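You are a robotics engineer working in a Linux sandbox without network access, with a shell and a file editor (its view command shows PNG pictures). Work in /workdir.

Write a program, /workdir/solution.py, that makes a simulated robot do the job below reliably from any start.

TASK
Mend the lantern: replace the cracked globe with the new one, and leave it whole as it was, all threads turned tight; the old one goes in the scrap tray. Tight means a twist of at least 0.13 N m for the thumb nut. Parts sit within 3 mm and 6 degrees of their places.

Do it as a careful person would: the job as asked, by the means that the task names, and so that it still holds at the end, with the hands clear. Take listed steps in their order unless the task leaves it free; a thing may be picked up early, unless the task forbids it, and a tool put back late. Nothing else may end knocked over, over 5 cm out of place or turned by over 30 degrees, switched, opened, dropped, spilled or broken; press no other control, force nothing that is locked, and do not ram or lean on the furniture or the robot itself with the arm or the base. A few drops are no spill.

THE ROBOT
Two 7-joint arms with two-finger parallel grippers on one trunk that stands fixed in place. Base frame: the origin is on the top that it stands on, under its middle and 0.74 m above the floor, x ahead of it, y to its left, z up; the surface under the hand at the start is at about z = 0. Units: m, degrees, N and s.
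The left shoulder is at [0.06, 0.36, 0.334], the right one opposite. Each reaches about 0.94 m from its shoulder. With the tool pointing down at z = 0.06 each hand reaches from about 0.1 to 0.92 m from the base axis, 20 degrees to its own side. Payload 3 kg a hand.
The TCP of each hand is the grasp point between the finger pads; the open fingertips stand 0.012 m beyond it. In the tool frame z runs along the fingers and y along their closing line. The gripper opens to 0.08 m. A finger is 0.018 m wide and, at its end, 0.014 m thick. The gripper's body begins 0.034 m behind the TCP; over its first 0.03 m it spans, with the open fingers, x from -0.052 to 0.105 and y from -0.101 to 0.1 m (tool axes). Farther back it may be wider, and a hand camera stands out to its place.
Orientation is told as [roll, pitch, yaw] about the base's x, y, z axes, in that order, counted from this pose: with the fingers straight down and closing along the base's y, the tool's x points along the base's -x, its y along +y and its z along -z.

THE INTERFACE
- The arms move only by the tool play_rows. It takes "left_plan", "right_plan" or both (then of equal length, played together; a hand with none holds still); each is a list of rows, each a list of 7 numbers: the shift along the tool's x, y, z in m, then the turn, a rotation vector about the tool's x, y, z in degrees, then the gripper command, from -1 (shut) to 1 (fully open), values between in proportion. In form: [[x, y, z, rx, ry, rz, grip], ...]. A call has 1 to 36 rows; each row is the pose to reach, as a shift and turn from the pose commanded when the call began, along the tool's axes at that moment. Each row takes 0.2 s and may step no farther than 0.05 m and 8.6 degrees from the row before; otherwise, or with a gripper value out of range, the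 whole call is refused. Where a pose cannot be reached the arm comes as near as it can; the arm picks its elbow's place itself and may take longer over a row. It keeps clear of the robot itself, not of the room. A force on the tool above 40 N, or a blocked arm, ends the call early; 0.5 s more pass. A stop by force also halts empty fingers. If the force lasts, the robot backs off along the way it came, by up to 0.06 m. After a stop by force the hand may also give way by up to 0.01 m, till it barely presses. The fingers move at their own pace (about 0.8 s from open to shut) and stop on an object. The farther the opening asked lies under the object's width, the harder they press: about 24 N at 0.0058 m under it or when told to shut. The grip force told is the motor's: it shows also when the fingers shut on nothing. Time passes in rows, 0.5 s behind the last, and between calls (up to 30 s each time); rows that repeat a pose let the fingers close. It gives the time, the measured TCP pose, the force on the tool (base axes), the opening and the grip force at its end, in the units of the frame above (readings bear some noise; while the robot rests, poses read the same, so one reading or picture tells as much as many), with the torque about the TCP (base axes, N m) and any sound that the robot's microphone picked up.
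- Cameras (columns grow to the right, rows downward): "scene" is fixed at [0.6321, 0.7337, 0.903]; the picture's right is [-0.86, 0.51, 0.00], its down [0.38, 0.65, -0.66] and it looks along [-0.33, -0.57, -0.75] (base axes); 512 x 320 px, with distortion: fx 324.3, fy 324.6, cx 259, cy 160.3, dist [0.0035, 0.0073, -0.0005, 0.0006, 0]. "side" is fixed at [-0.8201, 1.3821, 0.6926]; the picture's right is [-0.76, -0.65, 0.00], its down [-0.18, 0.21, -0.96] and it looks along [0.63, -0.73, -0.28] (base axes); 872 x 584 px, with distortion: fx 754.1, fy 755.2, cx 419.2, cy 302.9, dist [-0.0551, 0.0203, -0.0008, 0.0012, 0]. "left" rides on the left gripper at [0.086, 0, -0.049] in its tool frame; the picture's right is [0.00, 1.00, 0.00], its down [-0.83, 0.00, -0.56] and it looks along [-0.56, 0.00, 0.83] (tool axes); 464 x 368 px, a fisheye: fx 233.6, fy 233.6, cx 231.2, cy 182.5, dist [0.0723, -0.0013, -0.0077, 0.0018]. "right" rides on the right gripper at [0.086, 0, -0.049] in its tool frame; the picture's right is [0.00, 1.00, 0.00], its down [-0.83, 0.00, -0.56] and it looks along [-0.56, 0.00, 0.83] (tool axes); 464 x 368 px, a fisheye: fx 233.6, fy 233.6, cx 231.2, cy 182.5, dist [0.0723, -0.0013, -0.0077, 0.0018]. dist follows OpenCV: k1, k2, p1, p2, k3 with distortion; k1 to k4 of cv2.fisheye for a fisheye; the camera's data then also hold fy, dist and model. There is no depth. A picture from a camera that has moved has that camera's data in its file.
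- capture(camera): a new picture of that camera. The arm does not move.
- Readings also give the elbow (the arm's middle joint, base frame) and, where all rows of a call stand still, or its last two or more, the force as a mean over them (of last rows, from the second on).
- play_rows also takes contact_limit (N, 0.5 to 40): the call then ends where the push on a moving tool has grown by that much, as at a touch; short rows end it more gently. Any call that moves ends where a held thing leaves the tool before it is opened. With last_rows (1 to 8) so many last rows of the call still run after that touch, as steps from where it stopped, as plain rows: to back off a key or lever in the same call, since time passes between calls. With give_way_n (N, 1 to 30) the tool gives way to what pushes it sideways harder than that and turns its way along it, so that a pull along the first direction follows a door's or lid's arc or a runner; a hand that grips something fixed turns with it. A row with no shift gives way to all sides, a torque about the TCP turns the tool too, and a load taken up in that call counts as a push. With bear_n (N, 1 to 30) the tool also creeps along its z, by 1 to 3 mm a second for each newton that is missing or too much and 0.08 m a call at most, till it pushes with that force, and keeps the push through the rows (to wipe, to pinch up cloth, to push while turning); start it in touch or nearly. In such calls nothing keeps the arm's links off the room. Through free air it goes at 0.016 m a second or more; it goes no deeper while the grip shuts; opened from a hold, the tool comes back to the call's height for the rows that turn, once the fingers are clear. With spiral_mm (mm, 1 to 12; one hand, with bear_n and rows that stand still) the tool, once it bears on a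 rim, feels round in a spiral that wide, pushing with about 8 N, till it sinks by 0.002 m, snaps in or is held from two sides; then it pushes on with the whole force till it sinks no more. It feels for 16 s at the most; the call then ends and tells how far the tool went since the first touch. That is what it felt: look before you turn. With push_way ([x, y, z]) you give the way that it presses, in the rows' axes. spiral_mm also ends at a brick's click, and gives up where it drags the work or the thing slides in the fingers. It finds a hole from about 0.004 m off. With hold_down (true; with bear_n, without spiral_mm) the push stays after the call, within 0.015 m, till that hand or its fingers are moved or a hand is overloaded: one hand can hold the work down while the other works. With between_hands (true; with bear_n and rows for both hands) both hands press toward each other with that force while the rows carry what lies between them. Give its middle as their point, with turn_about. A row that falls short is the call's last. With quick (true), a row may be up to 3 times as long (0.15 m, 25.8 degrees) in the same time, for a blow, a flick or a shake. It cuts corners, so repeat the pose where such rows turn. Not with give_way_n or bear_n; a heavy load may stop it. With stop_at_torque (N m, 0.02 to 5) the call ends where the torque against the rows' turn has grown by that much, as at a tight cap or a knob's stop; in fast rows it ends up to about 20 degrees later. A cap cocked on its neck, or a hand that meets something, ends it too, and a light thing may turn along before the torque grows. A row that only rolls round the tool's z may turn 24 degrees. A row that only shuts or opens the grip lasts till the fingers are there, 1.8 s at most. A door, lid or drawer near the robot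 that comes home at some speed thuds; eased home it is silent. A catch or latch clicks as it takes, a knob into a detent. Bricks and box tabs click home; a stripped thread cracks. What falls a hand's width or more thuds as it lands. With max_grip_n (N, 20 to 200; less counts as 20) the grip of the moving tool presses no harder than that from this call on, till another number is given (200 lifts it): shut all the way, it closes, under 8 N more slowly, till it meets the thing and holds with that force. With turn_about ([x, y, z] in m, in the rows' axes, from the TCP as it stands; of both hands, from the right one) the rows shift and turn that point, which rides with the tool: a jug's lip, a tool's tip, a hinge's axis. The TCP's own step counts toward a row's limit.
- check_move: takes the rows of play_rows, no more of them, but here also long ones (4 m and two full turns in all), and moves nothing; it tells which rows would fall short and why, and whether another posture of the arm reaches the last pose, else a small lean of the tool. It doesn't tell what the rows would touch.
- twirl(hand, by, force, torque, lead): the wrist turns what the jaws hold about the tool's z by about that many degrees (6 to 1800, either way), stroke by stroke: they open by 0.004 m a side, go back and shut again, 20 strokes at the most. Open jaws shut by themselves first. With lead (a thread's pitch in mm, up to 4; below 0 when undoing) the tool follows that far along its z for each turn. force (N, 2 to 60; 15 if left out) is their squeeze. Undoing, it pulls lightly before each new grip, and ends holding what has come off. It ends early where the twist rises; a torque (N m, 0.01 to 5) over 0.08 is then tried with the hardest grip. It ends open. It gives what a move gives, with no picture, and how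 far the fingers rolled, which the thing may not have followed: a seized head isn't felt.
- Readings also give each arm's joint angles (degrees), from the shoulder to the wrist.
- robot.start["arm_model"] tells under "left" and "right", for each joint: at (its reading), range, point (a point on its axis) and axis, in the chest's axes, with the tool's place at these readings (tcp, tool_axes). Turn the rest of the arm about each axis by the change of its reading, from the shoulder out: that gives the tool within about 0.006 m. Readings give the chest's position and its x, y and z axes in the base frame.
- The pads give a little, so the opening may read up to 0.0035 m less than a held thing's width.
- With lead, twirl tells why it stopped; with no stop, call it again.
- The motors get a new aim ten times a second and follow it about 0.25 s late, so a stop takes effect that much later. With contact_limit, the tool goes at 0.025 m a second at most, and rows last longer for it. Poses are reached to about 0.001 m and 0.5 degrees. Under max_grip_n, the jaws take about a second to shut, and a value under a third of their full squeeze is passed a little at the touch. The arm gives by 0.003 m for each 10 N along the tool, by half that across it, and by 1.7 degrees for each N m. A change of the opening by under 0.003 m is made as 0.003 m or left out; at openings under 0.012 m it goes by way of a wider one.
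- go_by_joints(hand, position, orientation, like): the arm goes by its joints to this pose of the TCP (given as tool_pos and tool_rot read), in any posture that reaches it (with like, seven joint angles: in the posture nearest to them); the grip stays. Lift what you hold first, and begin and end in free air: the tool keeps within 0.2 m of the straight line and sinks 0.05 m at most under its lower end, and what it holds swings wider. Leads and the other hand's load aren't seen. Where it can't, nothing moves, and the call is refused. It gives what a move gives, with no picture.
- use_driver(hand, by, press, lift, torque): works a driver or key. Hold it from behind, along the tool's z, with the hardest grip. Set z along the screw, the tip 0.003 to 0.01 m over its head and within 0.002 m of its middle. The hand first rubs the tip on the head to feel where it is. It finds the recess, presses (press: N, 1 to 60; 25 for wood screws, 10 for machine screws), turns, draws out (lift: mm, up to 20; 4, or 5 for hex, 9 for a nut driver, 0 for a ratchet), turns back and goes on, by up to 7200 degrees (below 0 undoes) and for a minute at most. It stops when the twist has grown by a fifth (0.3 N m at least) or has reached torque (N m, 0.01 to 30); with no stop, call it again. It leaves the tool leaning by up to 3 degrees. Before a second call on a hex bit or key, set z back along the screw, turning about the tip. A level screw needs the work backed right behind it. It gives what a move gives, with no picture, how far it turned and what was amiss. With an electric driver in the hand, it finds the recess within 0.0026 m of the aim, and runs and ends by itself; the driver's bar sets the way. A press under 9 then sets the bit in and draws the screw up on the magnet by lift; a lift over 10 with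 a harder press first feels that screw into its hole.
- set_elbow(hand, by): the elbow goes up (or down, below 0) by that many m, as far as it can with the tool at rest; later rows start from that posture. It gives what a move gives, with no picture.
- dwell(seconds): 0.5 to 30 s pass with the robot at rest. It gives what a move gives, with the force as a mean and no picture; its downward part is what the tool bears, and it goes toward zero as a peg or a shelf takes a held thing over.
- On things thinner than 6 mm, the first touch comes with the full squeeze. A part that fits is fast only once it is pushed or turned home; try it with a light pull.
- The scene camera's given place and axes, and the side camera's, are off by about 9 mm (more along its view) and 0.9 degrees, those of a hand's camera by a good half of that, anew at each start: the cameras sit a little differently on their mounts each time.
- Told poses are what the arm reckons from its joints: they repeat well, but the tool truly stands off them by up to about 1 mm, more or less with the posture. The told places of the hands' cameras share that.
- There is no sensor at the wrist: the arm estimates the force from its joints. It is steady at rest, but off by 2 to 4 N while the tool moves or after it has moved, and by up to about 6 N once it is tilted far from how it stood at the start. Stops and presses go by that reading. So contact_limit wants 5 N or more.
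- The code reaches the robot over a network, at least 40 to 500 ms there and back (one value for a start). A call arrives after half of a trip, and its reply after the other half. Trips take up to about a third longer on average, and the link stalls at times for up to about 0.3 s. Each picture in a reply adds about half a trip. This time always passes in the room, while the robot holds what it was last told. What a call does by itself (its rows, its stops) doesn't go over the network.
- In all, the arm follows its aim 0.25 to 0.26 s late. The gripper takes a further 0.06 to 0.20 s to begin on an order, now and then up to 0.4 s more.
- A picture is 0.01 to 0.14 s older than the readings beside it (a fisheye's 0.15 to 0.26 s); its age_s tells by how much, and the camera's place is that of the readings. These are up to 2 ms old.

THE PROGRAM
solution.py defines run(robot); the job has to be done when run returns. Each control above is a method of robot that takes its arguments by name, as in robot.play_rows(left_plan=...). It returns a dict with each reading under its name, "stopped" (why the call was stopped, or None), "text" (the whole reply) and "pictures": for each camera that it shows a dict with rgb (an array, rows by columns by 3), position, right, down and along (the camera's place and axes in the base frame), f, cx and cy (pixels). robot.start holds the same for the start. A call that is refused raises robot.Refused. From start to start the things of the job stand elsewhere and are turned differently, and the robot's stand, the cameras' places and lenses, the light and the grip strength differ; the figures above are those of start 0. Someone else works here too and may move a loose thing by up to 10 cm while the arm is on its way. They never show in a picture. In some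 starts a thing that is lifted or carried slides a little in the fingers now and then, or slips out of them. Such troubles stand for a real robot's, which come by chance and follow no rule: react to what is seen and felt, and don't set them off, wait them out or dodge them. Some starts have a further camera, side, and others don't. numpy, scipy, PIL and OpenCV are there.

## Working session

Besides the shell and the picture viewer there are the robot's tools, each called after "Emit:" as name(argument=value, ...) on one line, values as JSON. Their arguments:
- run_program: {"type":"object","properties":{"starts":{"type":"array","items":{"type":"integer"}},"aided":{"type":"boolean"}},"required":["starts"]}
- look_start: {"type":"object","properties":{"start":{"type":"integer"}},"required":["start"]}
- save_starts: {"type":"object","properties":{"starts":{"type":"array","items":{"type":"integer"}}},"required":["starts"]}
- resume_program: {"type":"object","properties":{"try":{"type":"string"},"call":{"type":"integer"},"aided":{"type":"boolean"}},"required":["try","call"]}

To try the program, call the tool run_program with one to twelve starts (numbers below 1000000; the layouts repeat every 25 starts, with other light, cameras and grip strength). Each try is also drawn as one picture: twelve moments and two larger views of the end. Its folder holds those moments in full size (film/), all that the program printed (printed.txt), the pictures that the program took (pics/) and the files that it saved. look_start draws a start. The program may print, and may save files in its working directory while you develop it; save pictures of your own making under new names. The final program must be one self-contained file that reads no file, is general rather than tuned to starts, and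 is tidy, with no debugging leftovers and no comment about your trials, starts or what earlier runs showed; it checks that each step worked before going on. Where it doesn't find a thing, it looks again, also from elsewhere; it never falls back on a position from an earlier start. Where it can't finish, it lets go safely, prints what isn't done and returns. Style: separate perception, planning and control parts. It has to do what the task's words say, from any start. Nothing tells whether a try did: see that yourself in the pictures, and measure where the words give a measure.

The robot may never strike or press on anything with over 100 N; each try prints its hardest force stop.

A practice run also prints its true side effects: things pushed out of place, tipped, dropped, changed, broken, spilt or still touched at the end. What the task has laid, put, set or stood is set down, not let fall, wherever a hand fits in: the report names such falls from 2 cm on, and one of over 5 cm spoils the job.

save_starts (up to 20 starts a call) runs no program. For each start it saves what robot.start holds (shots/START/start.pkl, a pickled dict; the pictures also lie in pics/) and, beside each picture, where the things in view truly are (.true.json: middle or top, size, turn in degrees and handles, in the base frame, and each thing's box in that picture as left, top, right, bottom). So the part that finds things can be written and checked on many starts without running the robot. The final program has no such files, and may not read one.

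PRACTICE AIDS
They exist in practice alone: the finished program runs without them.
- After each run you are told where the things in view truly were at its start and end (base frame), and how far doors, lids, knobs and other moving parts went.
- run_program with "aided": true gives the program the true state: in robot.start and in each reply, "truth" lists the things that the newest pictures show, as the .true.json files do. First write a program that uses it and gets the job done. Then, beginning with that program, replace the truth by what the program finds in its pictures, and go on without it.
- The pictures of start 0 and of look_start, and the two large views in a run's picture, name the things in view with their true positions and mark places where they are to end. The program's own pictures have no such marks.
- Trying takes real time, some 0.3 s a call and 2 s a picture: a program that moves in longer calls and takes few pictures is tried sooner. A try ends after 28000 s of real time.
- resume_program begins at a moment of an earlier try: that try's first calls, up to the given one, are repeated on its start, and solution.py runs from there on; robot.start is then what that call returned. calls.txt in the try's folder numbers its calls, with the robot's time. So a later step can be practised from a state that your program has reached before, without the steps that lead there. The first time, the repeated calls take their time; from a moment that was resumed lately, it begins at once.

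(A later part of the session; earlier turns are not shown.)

```bash
cd /workdir; cat src/00_head.py src/10_things.py src/20_kinematics.py
```

```text
"""Mend the lantern: take it apart, change the globe, scrap the old one, put it together again.

The file has five parts: what is known of the things, the arms' kinematics, perception,
planning and control. The job itself is at the end. Units are m, degrees, N and s.
"""
import time
from contextlib import suppress
from copy import copy
from dataclasses import dataclass, replace
from functools import partial

import cv2
import numpy as np
from scipy import ndimage
from scipy.spatial.transform import Rotation

HANDS = ('left', 'right')
UP = np.array([0., 0., 1.])
LEVEL = np.array([1., 1., 0.])    # takes the height out of a shift
OPEN = 0.08                       # the fingers' full opening


class Trouble(Exception):
    """A step did not work out."""


# ---------------------------------------------------------------- the things

@dataclass(frozen=True)
class Grasp:
    tilt: float        # of the fingers from straight down
    height: float      # of the TCP over the part's foot
    short: float = 0.  # how far the TCP stays short of the part's axis
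    spin: float = None   # for a part that lies: the hand's heading from that of its axis
    put: 'Grasp' = None  # and what the grasp has become when the part is set down


@dataclass(frozen=True)
class Drum:
    """An upright cylinder in a thing's shape. One without height is a ring."""
    radius: float
    bottom: float
    top: float
    colour: str = ''   # none for a ring or hole that hides nothing


@dataclass(frozen=True, eq=False)
class Part:
    name: str
    radius: float
    height: float
    shape: tuple
    seat: float = 0.        # height of its foot in the lantern
    meets: float = 0.       # and where, on its way down, it first needs to be in line
    width: float = 0.       # between the pads
    fit: Grasp = None       # the grasp that passes it over the rod
    loose: tuple = ()       # grasps that serve away from the rod

    def middle(self, lean):
        """The height of the part's middle when it rests with its axis leaning so far from upright."""
        sin, cos = np.abs(np.sin(np.radians(lean))), np.cos(np.radians(lean))
        rims = [(drum.radius, height) for drum in self.shape for height in (drum.bottom, drum.top)] + [(0, 0)]
        return np.max([radius * sin + (self.height / 2 - height) * cos for radius, height in rims], 0)


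def tilted(height):
    """Grasps from above, the straightest first."""
    return tuple(Grasp(tilt, height, 0.002 * (tilt > 30)) for tilt in (0, 20, -25, 40))


TRAY_FLOOR = 0.004
LEAD = 0.00125 / 360    # how far the nut rises for each degree
THREAD = 2160.          # the turn from the thread's start to the nut's seat
NUT = Part('thumb nut', 0.016, 0.020, (Drum(.0155, .006, .016, 'black'), Drum(.012, .02, .02)),
           0.176, 0.19, 0.031, Grasp(0, 0.0155), tilted(0.0155))
HOOD = Part('hood', 0.046, 0.036,
            (Drum(.046, .002, .006, 'green'), Drum(.018, .02, .034, 'green'), Drum(.016, .036, .036), Drum(.0043, .036, .036)),
            0.140, 0.183, 0.0355, Grasp(0, 0.032), tilted(0.033))
GUARD = Part('guard', 0.0375, 0.097,
             (Drum(.0128, .085, .097, 'pale'), Drum(.0043, .097, .097),
              *(Drum(radius, height, height) for radius in (.033, .036) for height in (.003, .045))),
             0.052, 0.106, 0.0253, Grasp(75, 0.101, 0.002), tilted(0.104))
REFLECTOR = Part('reflector', 0.029, 0.021,
                 (Drum(.0288, .0093, .0093, 'pale'), Drum(.0108, .012, .021, 'pale'), Drum(.0045, .021, .021)),
                 0.115, 0.19, 0.0215, Grasp(75, 0.023, 0.002), (Grasp(0, 0.023),))
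NEW_GLOBE = Part('new globe', 0.028, 0.070, (Drum(.0281, 0, .07, 'glass'), Drum(.0255, .07, .07)),
                 0.052, 0.062, 0.0555, Grasp(75, 0.053, 0.003), tilted(0.057))
OLD_GLOBE = replace(NEW_GLOBE, name='cracked globe', shape=(Drum(.0281, 0, .07, 'amber'), Drum(.0255, .07, .07)))
LANTERN = Part('lantern', 0.05, 0.06, (Drum(.0443, .002, .04, 'green'),))
ROD = Part('rod', 0.006, 0.19, (Drum(.008, .07, .11, 'pale'), Drum(.0035, .11, .19, 'pale')))
TRAY = Part('tray', 0.088, 0.035, (Drum(.08, .033, .033, 'red'),))
WHOLE = (LANTERN, ROD, OLD_GLOBE, REFLECTOR, GUARD, HOOD, NUT)    # the lantern as it is found


def tipping(part, lean, height, tilt, to, sense=1, back=0.003):
    """A grasp that takes a fallen part from one lean to another.

    The fingers pinch the axis at this height, with the TCP so far back. The part leans toward the
    hand's heading, or with sense -1 away from it. tilt is that of the fingers as they take it.
    """
    def grasp(angle):
        up, tool = height - part.height / 2, tilt + sense * (lean - angle)
        a, t = np.radians([sense * angle, tool])
        return Grasp(tool, part.middle(angle) + up * np.cos(a) + back * np.cos(t), back * np.sin(t) - up * np.sin(a))

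    return replace(grasp(lean), spin=90 - 90 * sense, put=grasp(to))


# For each part the leans at which it can lie, with the grasps that bring it nearer to upright.
GLOBE_TIPPINGS = tuple(replace(tipping(NEW_GLOBE, 90, height, tilt, 0), spin=spin)
                       for height, tilt in ((0.052, -15), (0.058, -5), (0.058, -25)) for spin in (0, 180))
TIPPINGS = {NEW_GLOBE: {90: GLOBE_TIPPINGS}, OLD_GLOBE: {90: GLOBE_TIPPINGS},
            GUARD: {105: (tipping(GUARD, 105, 0.099, -20, 0),)},
            HOOD: {133: (tipping(HOOD, 133, 0.03, 42, 45, -1, 0.006),), 180: ()},
            REFLECTOR: {180: (tipping(REFLECTOR, 180, 0.008, -24, 80, back=0.006),)},
            NUT: {180: (tipping(NUT, 180, 0.011, -24, 106, back=0.007),), 90: (tipping(NUT, 90, 0.011, -24, 20),)}}


# ---------------------------------------------------------------- kinematics

# The left arm is the mirror image of the right one, so one chain serves for both.
MIRROR = {'left': np.array([1., -1., 1.]), 'right': np.array([1., 1., 1.])}
ARM_FOOT = np.array([0.06, -0.36, 0.])
LINKS = ((0, 0.334, 0), (0, 0, -1), (0, 0.316, 1), (0.0825, 0, 1),
         (-0.0825, 0.384, -1), (0, 0, 1), (0.088, 0, 1), (0, 0.207, 0))   # length, offset, twist
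JOINT_SIGN = np.array([1., 1., 1., -1., 1., -1., 1.])
JOINT_ZERO = np.array([0., 0., 0., 0., 0., 180., 45.])
JOINT_MIN = np.array([-164., -99., -164., 6., -164., -33., -209.])
JOINT_MAX = np.array([164., 99., 164., 174., 164., 179., 119.])
REST = np.array([-90., -10., 0., 110., 0., 85., 0.])
FINGERS_DOWN = np.diag([-1., 1., -1.])

# Balls that cover the arm: link, place in the link's frame, radius. Link 7 is the tool.
BALLS = np.array(
    [(0, 0, 0, -0.17, .065), (0, 0, 0, -0.11, .062), (0, 0, -0.03, -0.04, .06), (0, 0, -0.075, 0, .062),
     (1, 0, 0, 0.075, .062), (1, 0, 0, 0.02, .06), (1, 0, -0.06, 0.03, .06), (1, 0, -0.12, 0, .06),
     (1, 0, -0.17, 0, .06), (2, 0, 0, -0.11, .06), (2, 0, 0, -0.06, .06), (2, 0.04, 0.03, -0.02, .055),
     (2, 0.0825, 0.06, 0, .058), (2, 0.0825, 0.02, 0, .056), (3, 0, 0, 0.06, .058), (3, 0, 0, 0.02, .056),
     (3, -0.04, 0.03, 0.03, .055), (3, -0.0825, 0.06, 0, .058), (3, -0.0825, 0.11, 0, .058),
     (4, 0, 0, -0.23, .058), (4, 0, 0.03, -0.19, .05), (4, 0, 0.06, -0.15, .042), (4, 0, 0.08, -0.10, .038),
     (4, 0, 0.085, -0.055, .042), (4, 0, 0.082, 0, .054), (4, 0, 0.03, 0, .052), (5, 0, 0, 0.003, .054),
     (5, 0.045, 0, 0, .047), (5, 0.088, 0.042, 0, .05), (5, 0.088, -0.01, 0, .05),
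     (6, 0, 0, 0.075, .05), (6, 0.045, 0.045, 0.085, .03), (6, 0.06, 0.06, 0.085, .022)]
    + [(7, 0, y, z, .034) for y in (-0.071, -0.036, 0, 0.036, 0.071) for z in (-0.064, -0.09)]
    + [(7, 0.086, 0, -0.056, .024), (7, 0.05, 0, -0.08, .018), (7, -0.036, 0, -0.062, .024)]
    + [(7, 0, y, z, r) for s in (-1, 1) for y, z, r in ((s * 0.047, 0.002, .013), (s * 0.062, -0.02, .016))])
BALL_LINK = BALLS[:, 0].astype(int)
BALL_RADIUS = BALLS[:, 4]
# The trunk, with the room that the robot keeps round it, as rounded blocks:
# back, front, middle (of |y|), half width, rounding, top.
TRUNK = ((-0.005, -0.005, 0, 0, 0.053, 0.08), (-0.095, 0.06, 0, 0.026, 0.008, 0.102),
         (-0.07, 0.06, 0.36, 0.075, 0.02, 0.025), (-0.025, 0.06, 0.36, 0, 0.08, 0.04),
         (-0.02, 0.06, 0.36, 0, 0.068, 0.10), (0.06, 0.06, 0.36, 0, 0.092, 0.17))


def level(heading):
    """The level unit vector with this heading."""
    a = np.radians(heading)
    return np.stack([np.cos(a), np.sin(a), np.zeros_like(a)], -1)


def wrapped(angle):
    return (angle + 180) % 360 - 180


def tool_axes(heading, tilt):
    """The tool with its fingers tilted toward the heading and its camera on the upper, far side."""
    ahead, t = level(heading), np.radians(tilt)[..., None]
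    x, z = np.cos(t) * ahead + np.sin(t) * UP, np.sin(t) * ahead - np.cos(t) * UP
    return np.stack([x, np.cross(z, x), z], -1)


def heading_of(axes):
    return np.degrees(np.arctan2(axes[0, 1], -axes[1, 1]))


def tilt_of(axes):
    return np.degrees(np.arctan2(axes[2, 0], -axes[2, 2]))


def link_frames(joints):
    """Origins (n, 8, 3) and axes (n, 8, 3, 3) of the right arm's links and tool."""
    angles = np.radians(np.atleast_2d(joints) * JOINT_SIGN + JOINT_ZERO)
    angles = np.column_stack([angles, np.full(len(angles), np.radians(135.))])
    cos, sin = np.cos(angles)[:, :, None], np.sin(angles)[:, :, None]
    origins, axes = np.empty((len(angles), 8, 3)), np.empty((len(angles), 8, 3, 3))
    origin, (x, y, z) = ARM_FOOT, np.eye(3)
    for i, (length, offset, twist) in enumerate(LINKS):
        if twist:
            y, z = twist * z, -twist * y
        origin = origin + length * x + offset * z
        x, y = cos[:, i] * x + sin[:, i] * y, cos[:, i] * y - sin[:, i] * x
        origins[:, i], axes[:, i, :, 0], axes[:, i, :, 1], axes[:, i, :, 2] = origin, x, y, z
    return origins, axes


def tool_pose(hand, joints):
    """The TCP and the tool's axes in one posture."""
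    origins, axes = link_frames(joints)
    m = MIRROR[hand]
    return origins[0, 7] * m, axes[0, 7] * np.outer(m, m)


def arm_balls(hand, joints):
    """The middles of the balls that cover the arm (n, k, 3), and the TCP (n, 3)."""
    origins, axes = link_frames(joints)
    balls = [origins[:, i, None] + (axes[:, i] @ BALLS[BALL_LINK == i, 1:4].T).transpose(0, 2, 1) for i in range(8)]
    return np.concatenate(balls, 1) * MIRROR[hand], origins[:, 7] * MIRROR[hand]


def solve_ik(hand, joints, position, axes, rounds):
    """Steps of least joint motion toward tool poses, as the arm itself takes them.

    Gives the postures, what they miss the poses by, and how freely the tool can move there.
    """
    m = MIRROR[hand]
    position, axes = position * m, axes * np.outer(m, m)
    for left in range(rounds, -1, -1):
        origins, frames = link_frames(joints)
        twist = np.cross(frames[:, 7], axes, axis=-2).sum(-1) / 2
        error = np.concatenate([position - origins[:, 7], 0.3 * twist], 1)
        spin = frames[:, :7, :, 2] * JOINT_SIGN[:, None]
        jacobian = np.concatenate([np.cross(spin, origins[:, 7:] - origins[:, :7]), 0.3 * spin], 2)
        gram = jacobian.transpose(0, 2, 1) @ jacobian
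        if not left:
            miss = np.linalg.norm(position - origins[:, 7], axis=1) + 0.1 * np.linalg.norm(frames[:, 7] - axes, axis=(1, 2))
            return joints, miss, np.sqrt(np.abs(np.linalg.det(gram))) / 0.027
        step = np.degrees(jacobian @ np.linalg.solve(gram + 2e-5 * np.eye(6), error[:, :, None]))[:, :, 0]
        step *= np.minimum(1, 30 / (1e-9 + np.abs(step).max(1)))[:, None]
        joints = np.clip(joints + step, JOINT_MIN, JOINT_MAX)


def joint_room(joints):
    """How far the joints are from their nearest limit."""
    return np.minimum(joints - JOINT_MIN, JOINT_MAX - joints).min(-1)


def trunk_distance(points):
    """Distance of points from the camera pole and the arms' feet."""
    x, y, z = np.moveaxis(points, -1, 0)
    distance = np.hypot(x + 0.02 + 0.17 * np.maximum(z - 0.1, 0), y) - 0.026
    for back, front, middle, half_width, rounding, top in TRUNK:
        across = np.hypot(x - np.clip(x, back, front), np.maximum(np.abs(np.abs(y) - middle) - half_width, 0)) - rounding
        distance = np.minimum(distance, np.hypot(np.maximum(across, 0), np.maximum(z - top, 0)))
    return distance
```

```bash
cd /workdir; cat src/30_camera.py src/31_view.py src/32_map.py src/33_sight.py
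```

```text
# ---------------------------------------------------------------- perception: the hand cameras

CAMERA = np.array([0.086, 0., -0.049])    # in the tool's frame
CAMERA_TILT = 34.
CAMERA_AXES = Rotation.from_euler('zy', [90, -CAMERA_TILT], degrees=True).as_matrix()
MOUNT_SPREAD = np.array([0.004, 0.004, 0.008, 0.008, 0.008, 0.008])   # in m and radians
# Corners of an open finger, and two points on the edge of the gripper's body, in the tool's frame.
HAND_CORNERS = np.array([(8.9, 55, 9.2), (8.5, 49.8, 9.8), (7.7, 40.2, 10.2), (9, 55, -4.1), (9.9, 48.9, -5.7),
                         (-8.9, 48.1, -6), (-9, 40, -5.2), (9.8, 66.6, -22.7), (-9.1, 55.4, -20.6), (9.2, 67.1, -31.4),
                         (14.4, 0, -35), (14.4, 80, -35), (-9, 40, 10), (-9, 52, -35)]) / 1000
# Edges between these corners, each with its brighter side on the same hand.
HAND_EDGES = ((1, 4), (4, 5), (2, 1), (5, 6), (3, 0), (7, 3), (9, 7), (5, 8), (11, 10))
FINGER_PIECES = ((0, 2, 12, 6, 5, 3), (3, 5, 8, 7), (7, 8, 13, 9))


def project(lens, points):
    """The pixels of points that are given in a fisheye's axes."""
    x, y, z = np.moveaxis(np.float32(points), -1, 0)
    off_axis = np.hypot(x, y) + 1e-9
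    angle = np.minimum(np.arctan2(off_axis, z), 1.5)
    scale = angle * np.polyval(np.float32([*lens['dist'][::-1], 1]), angle * angle) / off_axis
    return np.float32(np.stack([lens['f'] * scale * x + lens['cx'], lens['fy'] * scale * y + lens['cy']], -1))


def sample(image, pixels):
    """The image's values at these pixels; zero outside it."""
    rows = pixels.reshape(-1, pixels.shape[-2], 2)
    values = cv2.remap(np.float32(image), rows, None, cv2.INTER_LINEAR)
    return values.reshape(pixels.shape[:-1] + image.shape[2:])


def climb(score, start, spread, rounds=12, count=200):
    """The values near start with the best score, by drawing ever closer round the best of a batch."""
    random, best, cover = np.random.default_rng(0), np.array(start, float), np.diag(np.square(spread))
    for _ in range(rounds):
        batch = random.multivariate_normal(best, cover, count, method='cholesky')
        elite = batch[np.argsort(-score(batch))[:count // 8]]
        cover = 0.3 * cover + 0.7 * (elite - best).T @ (elite - best) / len(elite)
        best = elite.mean(0)
    return best


def find_mount(pictures):
    """How a camera truly sits on its hand (a shift and a turn in its axes), from where it shows the open fingers."""
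    ends = np.array([HAND_CORNERS[list(edge[::side])] * [1, side, 1] for edge in HAND_EDGES for side in (1, -1)])
    shares = np.linspace(0.2, 0.8, 7)[:, None, None]
    points, onward = ((ends[:, 0] + s * (ends[:, 1] - ends[:, 0]) - CAMERA).reshape(-1, 3) @ CAMERA_AXES
                      for s in (shares, shares + 0.02))
    brightness = np.log(np.float32(np.median([picture['rgb'][..., 2] for picture in pictures], 0)) + 25)

    def pixels(points, mounts):
        return project(pictures[0], (points - mounts[:, None, :3]) @ Rotation.from_rotvec(mounts[:, 3:]).as_matrix())

    def score(mounts):
        place = pixels(points, mounts)
        along = pixels(onward, mounts) - place
        across = along[..., ::-1] * [1, -1] / np.linalg.norm(along, axis=-1, keepdims=True)
        return (sample(slope, place) * across).sum((1, 2)) - 0.1 * blur * np.square(mounts / MOUNT_SPREAD).sum(1)

    mount = np.zeros(6)
    for blur, share in ((6, 1.2), (3, 0.4), (1.2, 0.15)):
        slope = np.dstack(np.gradient(cv2.GaussianBlur(brightness, (0, 0), blur))[::-1]) * blur * 2.5
        mount = climb(score, mount, MOUNT_SPREAD * [share, share, share, 0.5, 0.5, 0.5], 16, 400)
    return mount


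SPACING = {'fine': 0.018, 'coarse': 0.035}    # radians between the points of an outline


def ramp(value, low, high):
    return np.clip((value - low) / (high - low), 0, 1)


def edge_map(rgb):
    """For each pixel the cosine and sine of twice an edge's direction, scaled from 0 (no edge) to 1 (on an edge)."""
    down, right = np.gradient(cv2.GaussianBlur(np.sqrt(np.float32(rgb) + 8), (0, 0), 1.), axis=(0, 1))
    xx, yy, xy = (right * right).sum(2), (down * down).sum(2), (right * down).sum(2)
    scale = cv2.dilate(xx + yy, np.ones((3, 3))) + 4 * np.median(xx + yy) + 0.03
    return np.dstack([xx - yy, 2 * xy]) / scale[..., None]


class View:
    """A picture from a hand's camera, with the camera's true place."""

    def __init__(self, picture, mount, opening):
        told = np.column_stack([picture[name] for name in ('right', 'down', 'along')])
        self.picture = picture
        self.eye, self.axes = picture['position'] + told @ mount[:3], told @ Rotation.from_rotvec(mount[3:]).as_matrix()
        self.tool_axes = told @ CAMERA_AXES.T
        self.tcp = picture['position'] - self.tool_axes @ CAMERA
        logs = np.log(cv2.GaussianBlur(np.float32(picture['rgb']), (0, 0), 1.2) + 6)
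        self.hue, self.light = logs[..., ::2] - logs[..., 1:2], logs.mean(2)
        edges = edge_map(picture['rgb'])
        self.edges = {'fine': edges, 'coarse': 1.4 * cv2.GaussianBlur(edges, (0, 0), 1.8)}
        self.colours = {}
        rows, columns = np.indices(self.light.shape)
        self.clear = np.uint8(np.hypot(rows - picture['cy'], columns - picture['cx']) < 1.15 * picture['f'])
        for side in (-1, 1):
            corners = (HAND_CORNERS - [0, 0.04 - opening / 2, 0]) * [1, side, 1]
            for piece in FINGER_PIECES:
                self.hide(self.tcp + corners[list(piece)] @ self.tool_axes.T)
        for y in np.arange(-0.1, 0.1, 0.02):
            body = [(0.0144, y + step, z) for step in (0, 0.02) for z in (-0.035, -0.06)]
            self.hide(self.tcp + body @ self.tool_axes.T)

    def pixels(self, points):
        return project(self.picture, (points - self.eye) @ self.axes)

    def hide(self, points):
        """Leave out what lies behind the solid with these corners."""
        hull = cv2.convexHull(np.int32(np.round(self.pixels(points))))
        cv2.fillConvexPoly(self.clear, hull, 0)
        cv2.polylines(self.clear, [hull], True, 0, 5)

    def without(self, things):
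        """The same view less what these things hide. things lists them with their feet."""
        view = copy(self)
        view.clear = self.clear.copy()
        for thing, foot in things:
            if thing is not TRAY and (foot - self.eye) @ self.axes[:, 2] > 0:
                view.hide(np.concatenate([foot + height * UP + drum.radius * level(np.arange(0., 360., 15))
                                          for drum in thing.shape for height in (drum.bottom, drum.top)]))
        return view

    def sort_colours(self, table_hue):
        """Rate each pixel for each colour. Hues count from the table's, which takes out the camera's cast."""
        red, blue = np.moveaxis(self.hue - np.float32(table_hue), -1, 0)
        table = 1 - ramp(np.hypot((red + 0.7 * blue) / 0.11, (blue - red + 0.05) / 0.2), 0.8, 1.2)
        light = self.light - np.average(self.light, weights=table + 0.01)
        green, scarlet = ramp(-red, 0.35, 0.55), ramp(red + blue, 0.3, 0.6)
        pale = ramp(blue - red, 0.1, 0.25) * ramp(light, -0.7, -0.3) * (1 - green)
        self.colours = dict(table=table, green=green, red=scarlet, amber=ramp(-blue, 0.15, 0.35) * (1 - green),
                            pale=pale, glass=pale, white=pale * ramp(light, 0.15, 0.35),
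                            black=ramp(-light, 0.4, 0.8) * (1 - green) * (1 - scarlet))

    def rate(self, outline, points, tangents, grain):
        """How well the picture bears out each point of the outline, for each of n placings; and which are in sight."""
        pixels = self.pixels(points)
        rating = np.zeros(pixels.shape[:2], np.float32)
        for colour in set(outline.colours):
            some = outline.colours == colour
            if colour:
                rating[:, some] = sample(self.colours[colour], pixels[:, some])
            else:
                middle = points[:, some].mean(0)
                x, y = (self.pixels(middle + 0.001 * tangents[some]) - self.pixels(middle)).T
                direction = np.column_stack([y * y - x * x, -2 * x * y]) / (x * x + y * y + 1e-9)[:, None]
                rating[:, some] = (sample(self.edges[grain], pixels[:, some]) * direction).sum(-1)
        return rating, sample(self.clear, pixels)


class Outline:
    """What a camera sees of a stack of things: points on their edges, and points on their faces with their colours."""

    def __init__(self, stack, eye, spacing):
        """stack gives each thing's foot; spacing is the angle between points as seen from the eye."""
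        drums = [(thing, drum, foot) for thing, foot in stack.items() for drum in thing.shape]
        pieces = []
        for thing, drum, foot in drums:
            step = spacing * np.linalg.norm(foot + drum.top * UP - eye)
            headings = np.linspace(0, 360, int(6.3 * drum.radius / step) + 6, endpoint=False) + 7777 * drum.radius
            toward = (eye - foot)[:2]
            facing = np.degrees(np.arctan2(toward[1], toward[0]))
            half = np.degrees(np.arccos(drum.radius / max(drum.radius, np.hypot(*toward))))
            heights = np.arange(drum.bottom + step / 2, drum.top, 1.5 * step)[:, None, None] * UP
            sides, front = (foot + (heights + drum.radius * level(facing + half * np.array([-share, share]))).reshape(-1, 3)
                            for share in (1, 0.5))
            if thing is not TRAY:
                pieces += [(thing, foot + drum.radius * level(headings) + height * UP, level(headings + 90), '')
                           for height in {drum.bottom, drum.top}] + [(thing, sides, UP, '')]
            if drum.colour:
                pieces.append((thing, front, UP, drum.colour))
            if drum.colour not in ('', 'glass'):
                pieces += [(thing, foot + 0.8 * drum.radius * level(headings[::2]) + height * UP, UP, drum.colour)
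                           for height in {drum.bottom, drum.top}]
        owners, points, tangents, colours = (np.concatenate(column) for column in zip(*(
            (np.full(len(points), thing), points, np.broadcast_to(tangent, points.shape), np.full(len(points), colour, object))
            for thing, points, tangent, colour in pieces)))
        seen, rays = np.ones(len(points), bool), eye - points
        for thing, drum, foot in drums:
            if drum.colour:
                first, last = np.sort(np.clip((foot[2] + [[drum.bottom], [drum.top]] - points[:, 2]) / rays[:, 2], 0, 1), 0)
                offset = (points - foot)[:, :2]
                nearest = np.clip(-(offset * rays[:, :2]).sum(1) / np.square(rays[:, :2]).sum(1), first, last)
                behind = (np.linalg.norm(offset + nearest[:, None] * rays[:, :2], axis=1) < drum.radius - 0.0006) & (last > 1e-4)
                seen &= ~behind | ((drum.colour == 'glass') & (colours == ''))
        self.points, self.tangents, self.owners, self.colours = points[seen], tangents[seen], owners[seen], colours[seen]


def shifted(stack, shift):
    return {thing: foot + shift for thing, foot in stack.items()}


def match(views, stack, moves, grain, only=None):
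    """How well the views show the stack, or only that thing of it, after each of some similar moves.

    A move is a shift. It may come with a turn about the origin (a rotation vector), which is made first.
    """
    moves = np.pad(moves, ((0, 0), (0, 6 - moves.shape[1])))
    turns, usual = Rotation.from_rotvec(-moves[:, 3:]).as_matrix(), Rotation.from_rotvec(moves[:, 3:].mean(0))
    sums = np.zeros((2, 3, len(moves)))
    for view in views:
        outline = Outline(stack, usual.inv().apply(view.eye - moves[:, :3].mean(0)), SPACING[grain])
        rating, seen = view.rate(outline, outline.points @ turns + moves[:, None, :3], usual.apply(outline.tangents), grain)
        counts = (outline.owners == only) | (only is None)
        for total, some in zip(sums, (counts & (outline.colours == ''), counts & (outline.colours != ''))):
            total += (rating * seen)[:, some].sum(1), seen[:, some].sum(1), np.full(len(moves), some.sum())
    edges, colours = sums[:, 0] / np.maximum(sums[:, 1], 0.4 * sums[:, 2] + 1e-6)
    return edges * (0.6 + 0.6 * colours) + 0.1 * colours if sums[0, 2, 0] else colours - 0.25


def grid(reach, step):
    """Level shifts that fill a square."""
    ticks = np.arange(-reach, reach + step / 2, step)
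    return np.stack(np.meshgrid(ticks, ticks, [0.]), -1).reshape(-1, 3)


def best_guesses(score, guesses, tile):
    """The best guess of each group, the likeliest first.

    A guess begins with a shift. Those of a group lie in one square of that width and are otherwise alike.
    """
    groups = np.unique(np.column_stack([np.round(guesses[:, :3] / tile), guesses[:, 3:]]), axis=0, return_inverse=True)[1]
    found = []
    for some in (guesses[groups == index] for index in np.unique(groups)):
        scores = score(some)
        found.append((scores.max(), some[scores.argmax()]))
    return [guess for _, guess in sorted(found, key=lambda entry: -entry[0])]


# ---------------------------------------------------------------- perception: the table

MAP_CORNER = np.array([-0.3, -0.9])
MAP_CELL = 0.01
MAP_SHAPE = (121, 181)
TALL, LOW, BEYOND = 0.28, 0.12, 0.06    # the most that stands up: a paper sign, other clutter, things off the table


def map_points():
    """The places of the table map's cells."""
    return np.dstack([np.moveaxis(np.indices(MAP_SHAPE), 0, -1) * MAP_CELL + MAP_CORNER, np.zeros(MAP_SHAPE)])


def map_lookup(values, points):
    index = np.moveaxis((points[..., :2] - MAP_CORNER) / MAP_CELL, -1, 0)
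    return ndimage.map_coordinates(values, index, order=1, mode='nearest')


def map_distance(cells):
    """How far each cell is from the nearest of these."""
    return ndimage.distance_transform_edt(~cells) * MAP_CELL if cells.any() else np.ones(MAP_SHAPE)


def patches(cells, least):
    """The cells that lie in patches of at least so many."""
    labels = ndimage.label(cells)[0]
    return cells & (np.bincount(labels.ravel())[labels] >= least)


def usual_hue(views):
    """The commonest hue of the table top between the arms."""
    ground = grid(0.2, 0.01) + [0.3, 0, 0]
    hues = np.concatenate([sample(view.hue, view.pixels(ground))[sample(view.clear, view.pixels(ground)) > 0.99] for view in views])
    hue = np.median(hues, 0)
    for _ in range(5):
        hue = hues[np.linalg.norm(hues - hue, axis=1) < 0.1].mean(0)
    return hue


def colour_votes(views, colour, points):
    """How many of the views show this colour at each point, and how many show the point at all."""
    votes = [sample(np.dstack([view.colours[colour] * view.clear, view.clear]), view.pixels(points)) for view in views]
    return np.moveaxis(np.sum(votes, 0), -1, 0)


def table_top(views):
    """The cells within the table's edges."""
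    labels = ndimage.label(ndimage.binary_opening(colour_votes(views, 'table', map_points())[0] > 0.8, iterations=2))[0]
    bare = labels == 1 + np.bincount(labels.ravel(), minlength=2)[1:].argmax()
    rows, columns = np.nonzero(bare)
    return cv2.fillConvexPoly(np.zeros(MAP_SHAPE, np.uint8), cv2.convexHull(np.column_stack([columns, rows])), 1) > 0


def clutter_heights(views, top, feet):
    """How high things may stand in each cell, apart from the robot and those with known feet.

    Space is empty where a camera sees the bare table through it.
    """
    ground = map_points()
    known = trunk_distance(ground) < 0.06
    for thing, foot in feet.items():
        known |= np.linalg.norm((ground - foot)[..., :2], axis=-1) < thing.radius + 0.04
    (bare, seen), white = colour_votes(views, 'table', ground), colour_votes(views, 'white', ground)[0]
    full = ndimage.binary_opening((bare < 0.7) & ~known, np.ones((3, 3)))
    paper = full & top & (trunk_distance(ground) > 0.15) & (ndimage.uniform_filter(white / (seen + 0.01), 5) > 0.4)
    near_paper = map_distance(patches(ndimage.binary_opening(paper, iterations=2), 200)) < 0.12
    heights = np.zeros(MAP_SHAPE)
    for height in np.arange(0, TALL, 0.02):
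        full &= colour_votes(views, 'table', ground + height * UP)[0] < 0.7
        heights[full] = height + 0.02
        full |= ndimage.binary_dilation(full & near_paper & top, np.ones((3, 3)))
    heights = np.minimum(heights, np.where(near_paper, TALL, np.where(top, LOW, BEYOND)))
    return np.maximum(heights, np.minimum(ndimage.maximum_filter(heights, 3), 0.04))


# ---------------------------------------------------------------- perception: finding things

FOUND = {'fine': 0.35, 'coarse': 0.27}    # least match of a stack, from near and from afar
SHOWN = 0.38                              # least match of its uppermost part
HOLD_SPREAD = np.array([0.002, 0.002, 0.008, 0.12])   # of a held part: ahead, aside, up, lean in radians


def apart(places, others):
    """Which of the places are not taken by the other things, which are listed with their feet."""
    free = np.ones(len(places), bool)
    for thing, foot in others:
        free &= (np.linalg.norm((places - foot)[:, :2], axis=1) > thing.radius + 0.01) | (thing is TRAY)
    return free


def covered(views, area):
    """Places in this area of the map where something may stand, since the views do not all show the bare table."""
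    bare, seen = colour_votes(views, 'table', map_points())
    area = area & ndimage.binary_dilation(bare < 0.7 * seen, iterations=2)
    places = grid(0.9, 0.005) + [0.3, 0, 0]
    return places[map_lookup(np.float32(area), places) > 0.5]


class Sight:
    """Finds things in the pictures of the hands' cameras. A stack gives the feet of things that stand on one spot."""

    def __init__(self, pictures):
        """pictures holds, for each hand, some pictures of the table that were taken with open fingers."""
        self.mounts = {hand: find_mount(some) for hand, some in pictures.items()}
        self.hues = {hand: usual_hue([View(picture, self.mounts[hand], OPEN) for picture in some])
                     for hand, some in pictures.items()}

    def view(self, hand, picture, opening=OPEN):
        view = View(picture, self.mounts[hand], opening)
        view.sort_colours(self.hues[hand])
        return view

    @staticmethod
    def find(views, stack, shifts, others=(), grain='fine'):
        """The shift, near one of those given, at which the views show the stack; or None.

        others lists things with their feet, where the stack cannot be.
        """
        shifts, best, least = shifts[apart(next(iter(stack.values())) + shifts, others)], None, FOUND[grain]
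        for start in best_guesses(partial(match, views, stack, grain='coarse'), shifts, 0.04 if grain == 'fine' else 0.1)[:4]:
            shift = climb(lambda moves: match(views, stack, moves, grain) - 0.01 * np.square((moves - start)[:, 2] / 0.002),
                          start, [0.002, 0.002, 0.001], 8, 80)
            score = match(views, stack, shift[None], grain)[0]
            if score > least:
                best, least = shift, score
        return best

    def search(self, views, stack, area, others):
        """The level shift that takes a stack from the origin to where it stands in this area of the map; or None."""
        shift = self.find(views, stack, covered(views, area), others, 'coarse')
        return None if shift is None else shift * LEVEL

    @staticmethod
    def find_fallen(views, part, places, leans, grain):
        """Ways in which the part may rest near these places, the likeliest first.

        Each is given as its match and its pose: the place under the part's middle, the heading and lean of its axis.
        """
        def score(poses, grain=grain):
            middles = poses[:, :3] + part.middle(poses[:, 4])[:, None] * UP
            moves = np.column_stack([middles, np.radians(poses[:, 4:]) * level(poses[:, 3] + 90)])
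            return match(views, {part: -part.height / 2 * UP}, moves, grain)

        found = []
        for lean in leans if len(places) else ():
            headings = np.arange(0., 360., 10 if lean > 45 else 45) if lean % 180 else [0.]
            guesses = np.concatenate([np.pad(places, ((0, 0), (0, 2))) + [0, 0, 0, heading, lean] for heading in headings])
            for start in best_guesses(partial(score, grain='coarse'), guesses, 0.08)[:8]:
                spread = np.array([0.003, 0.003, 0.001, 5 if lean > 45 else 20, 2 if lean % 180 else 0.1])
                pose = climb(lambda poses: score(poses) - 0.003 * np.square((poses - start) / spread)[:, [2, 4]].sum(1),
                             start, spread, 8, 100)
                found.append((score(pose[None])[0], pose))
        return sorted((entry for entry in found if entry[0] > FOUND[grain]), key=lambda entry: -entry[0])

    @staticmethod
    def shows(view, stack, part):
        """Whether this part of the stack is there."""
        return match([view], stack, np.zeros((1, 3)), 'fine', part)[0] > SHOWN

    def raised(self, view, stack):
        """Whether the stack has been lifted off the table."""
        shift = self.find([view], stack, np.concatenate([grid(0.004, 0.002) + height * UP for height in (0, 0.006, 0.012)]))
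        return shift is not None and shift[2] > 0.005

    @staticmethod
    def hold(view, stack):
        """How a stack sits in the fingers: its shift from these feet, and its lean about the tool's y."""
        aside = view.tool_axes[:, 1]
        basis = np.zeros((4, 6))
        basis[:3, :3], basis[3, 3:] = (np.cross(UP, aside), aside, UP), aside * (NUT not in stack)

        def score(values, grain='fine'):
            moves = values @ basis + np.pad(view.tcp, (0, 3))
            return match([view], shifted(stack, -view.tcp), moves, grain) - 0.01 * np.square(values / HOLD_SPREAD).sum(1)

        ticks = [-0.003, 0, 0.003], [0.], np.arange(-0.02, 0.005, 0.002), np.radians(np.arange(-18, 19, 6))
        values = np.stack(np.meshgrid(*ticks), -1).reshape(-1, 4)
        values = climb(score, values[score(values, 'coarse').argmax()], [0.0012, 0.001, 0.0015, 0.04], 10, 120)
        return (values @ basis)[:3], np.degrees(values[3]) * (NUT not in stack)
```

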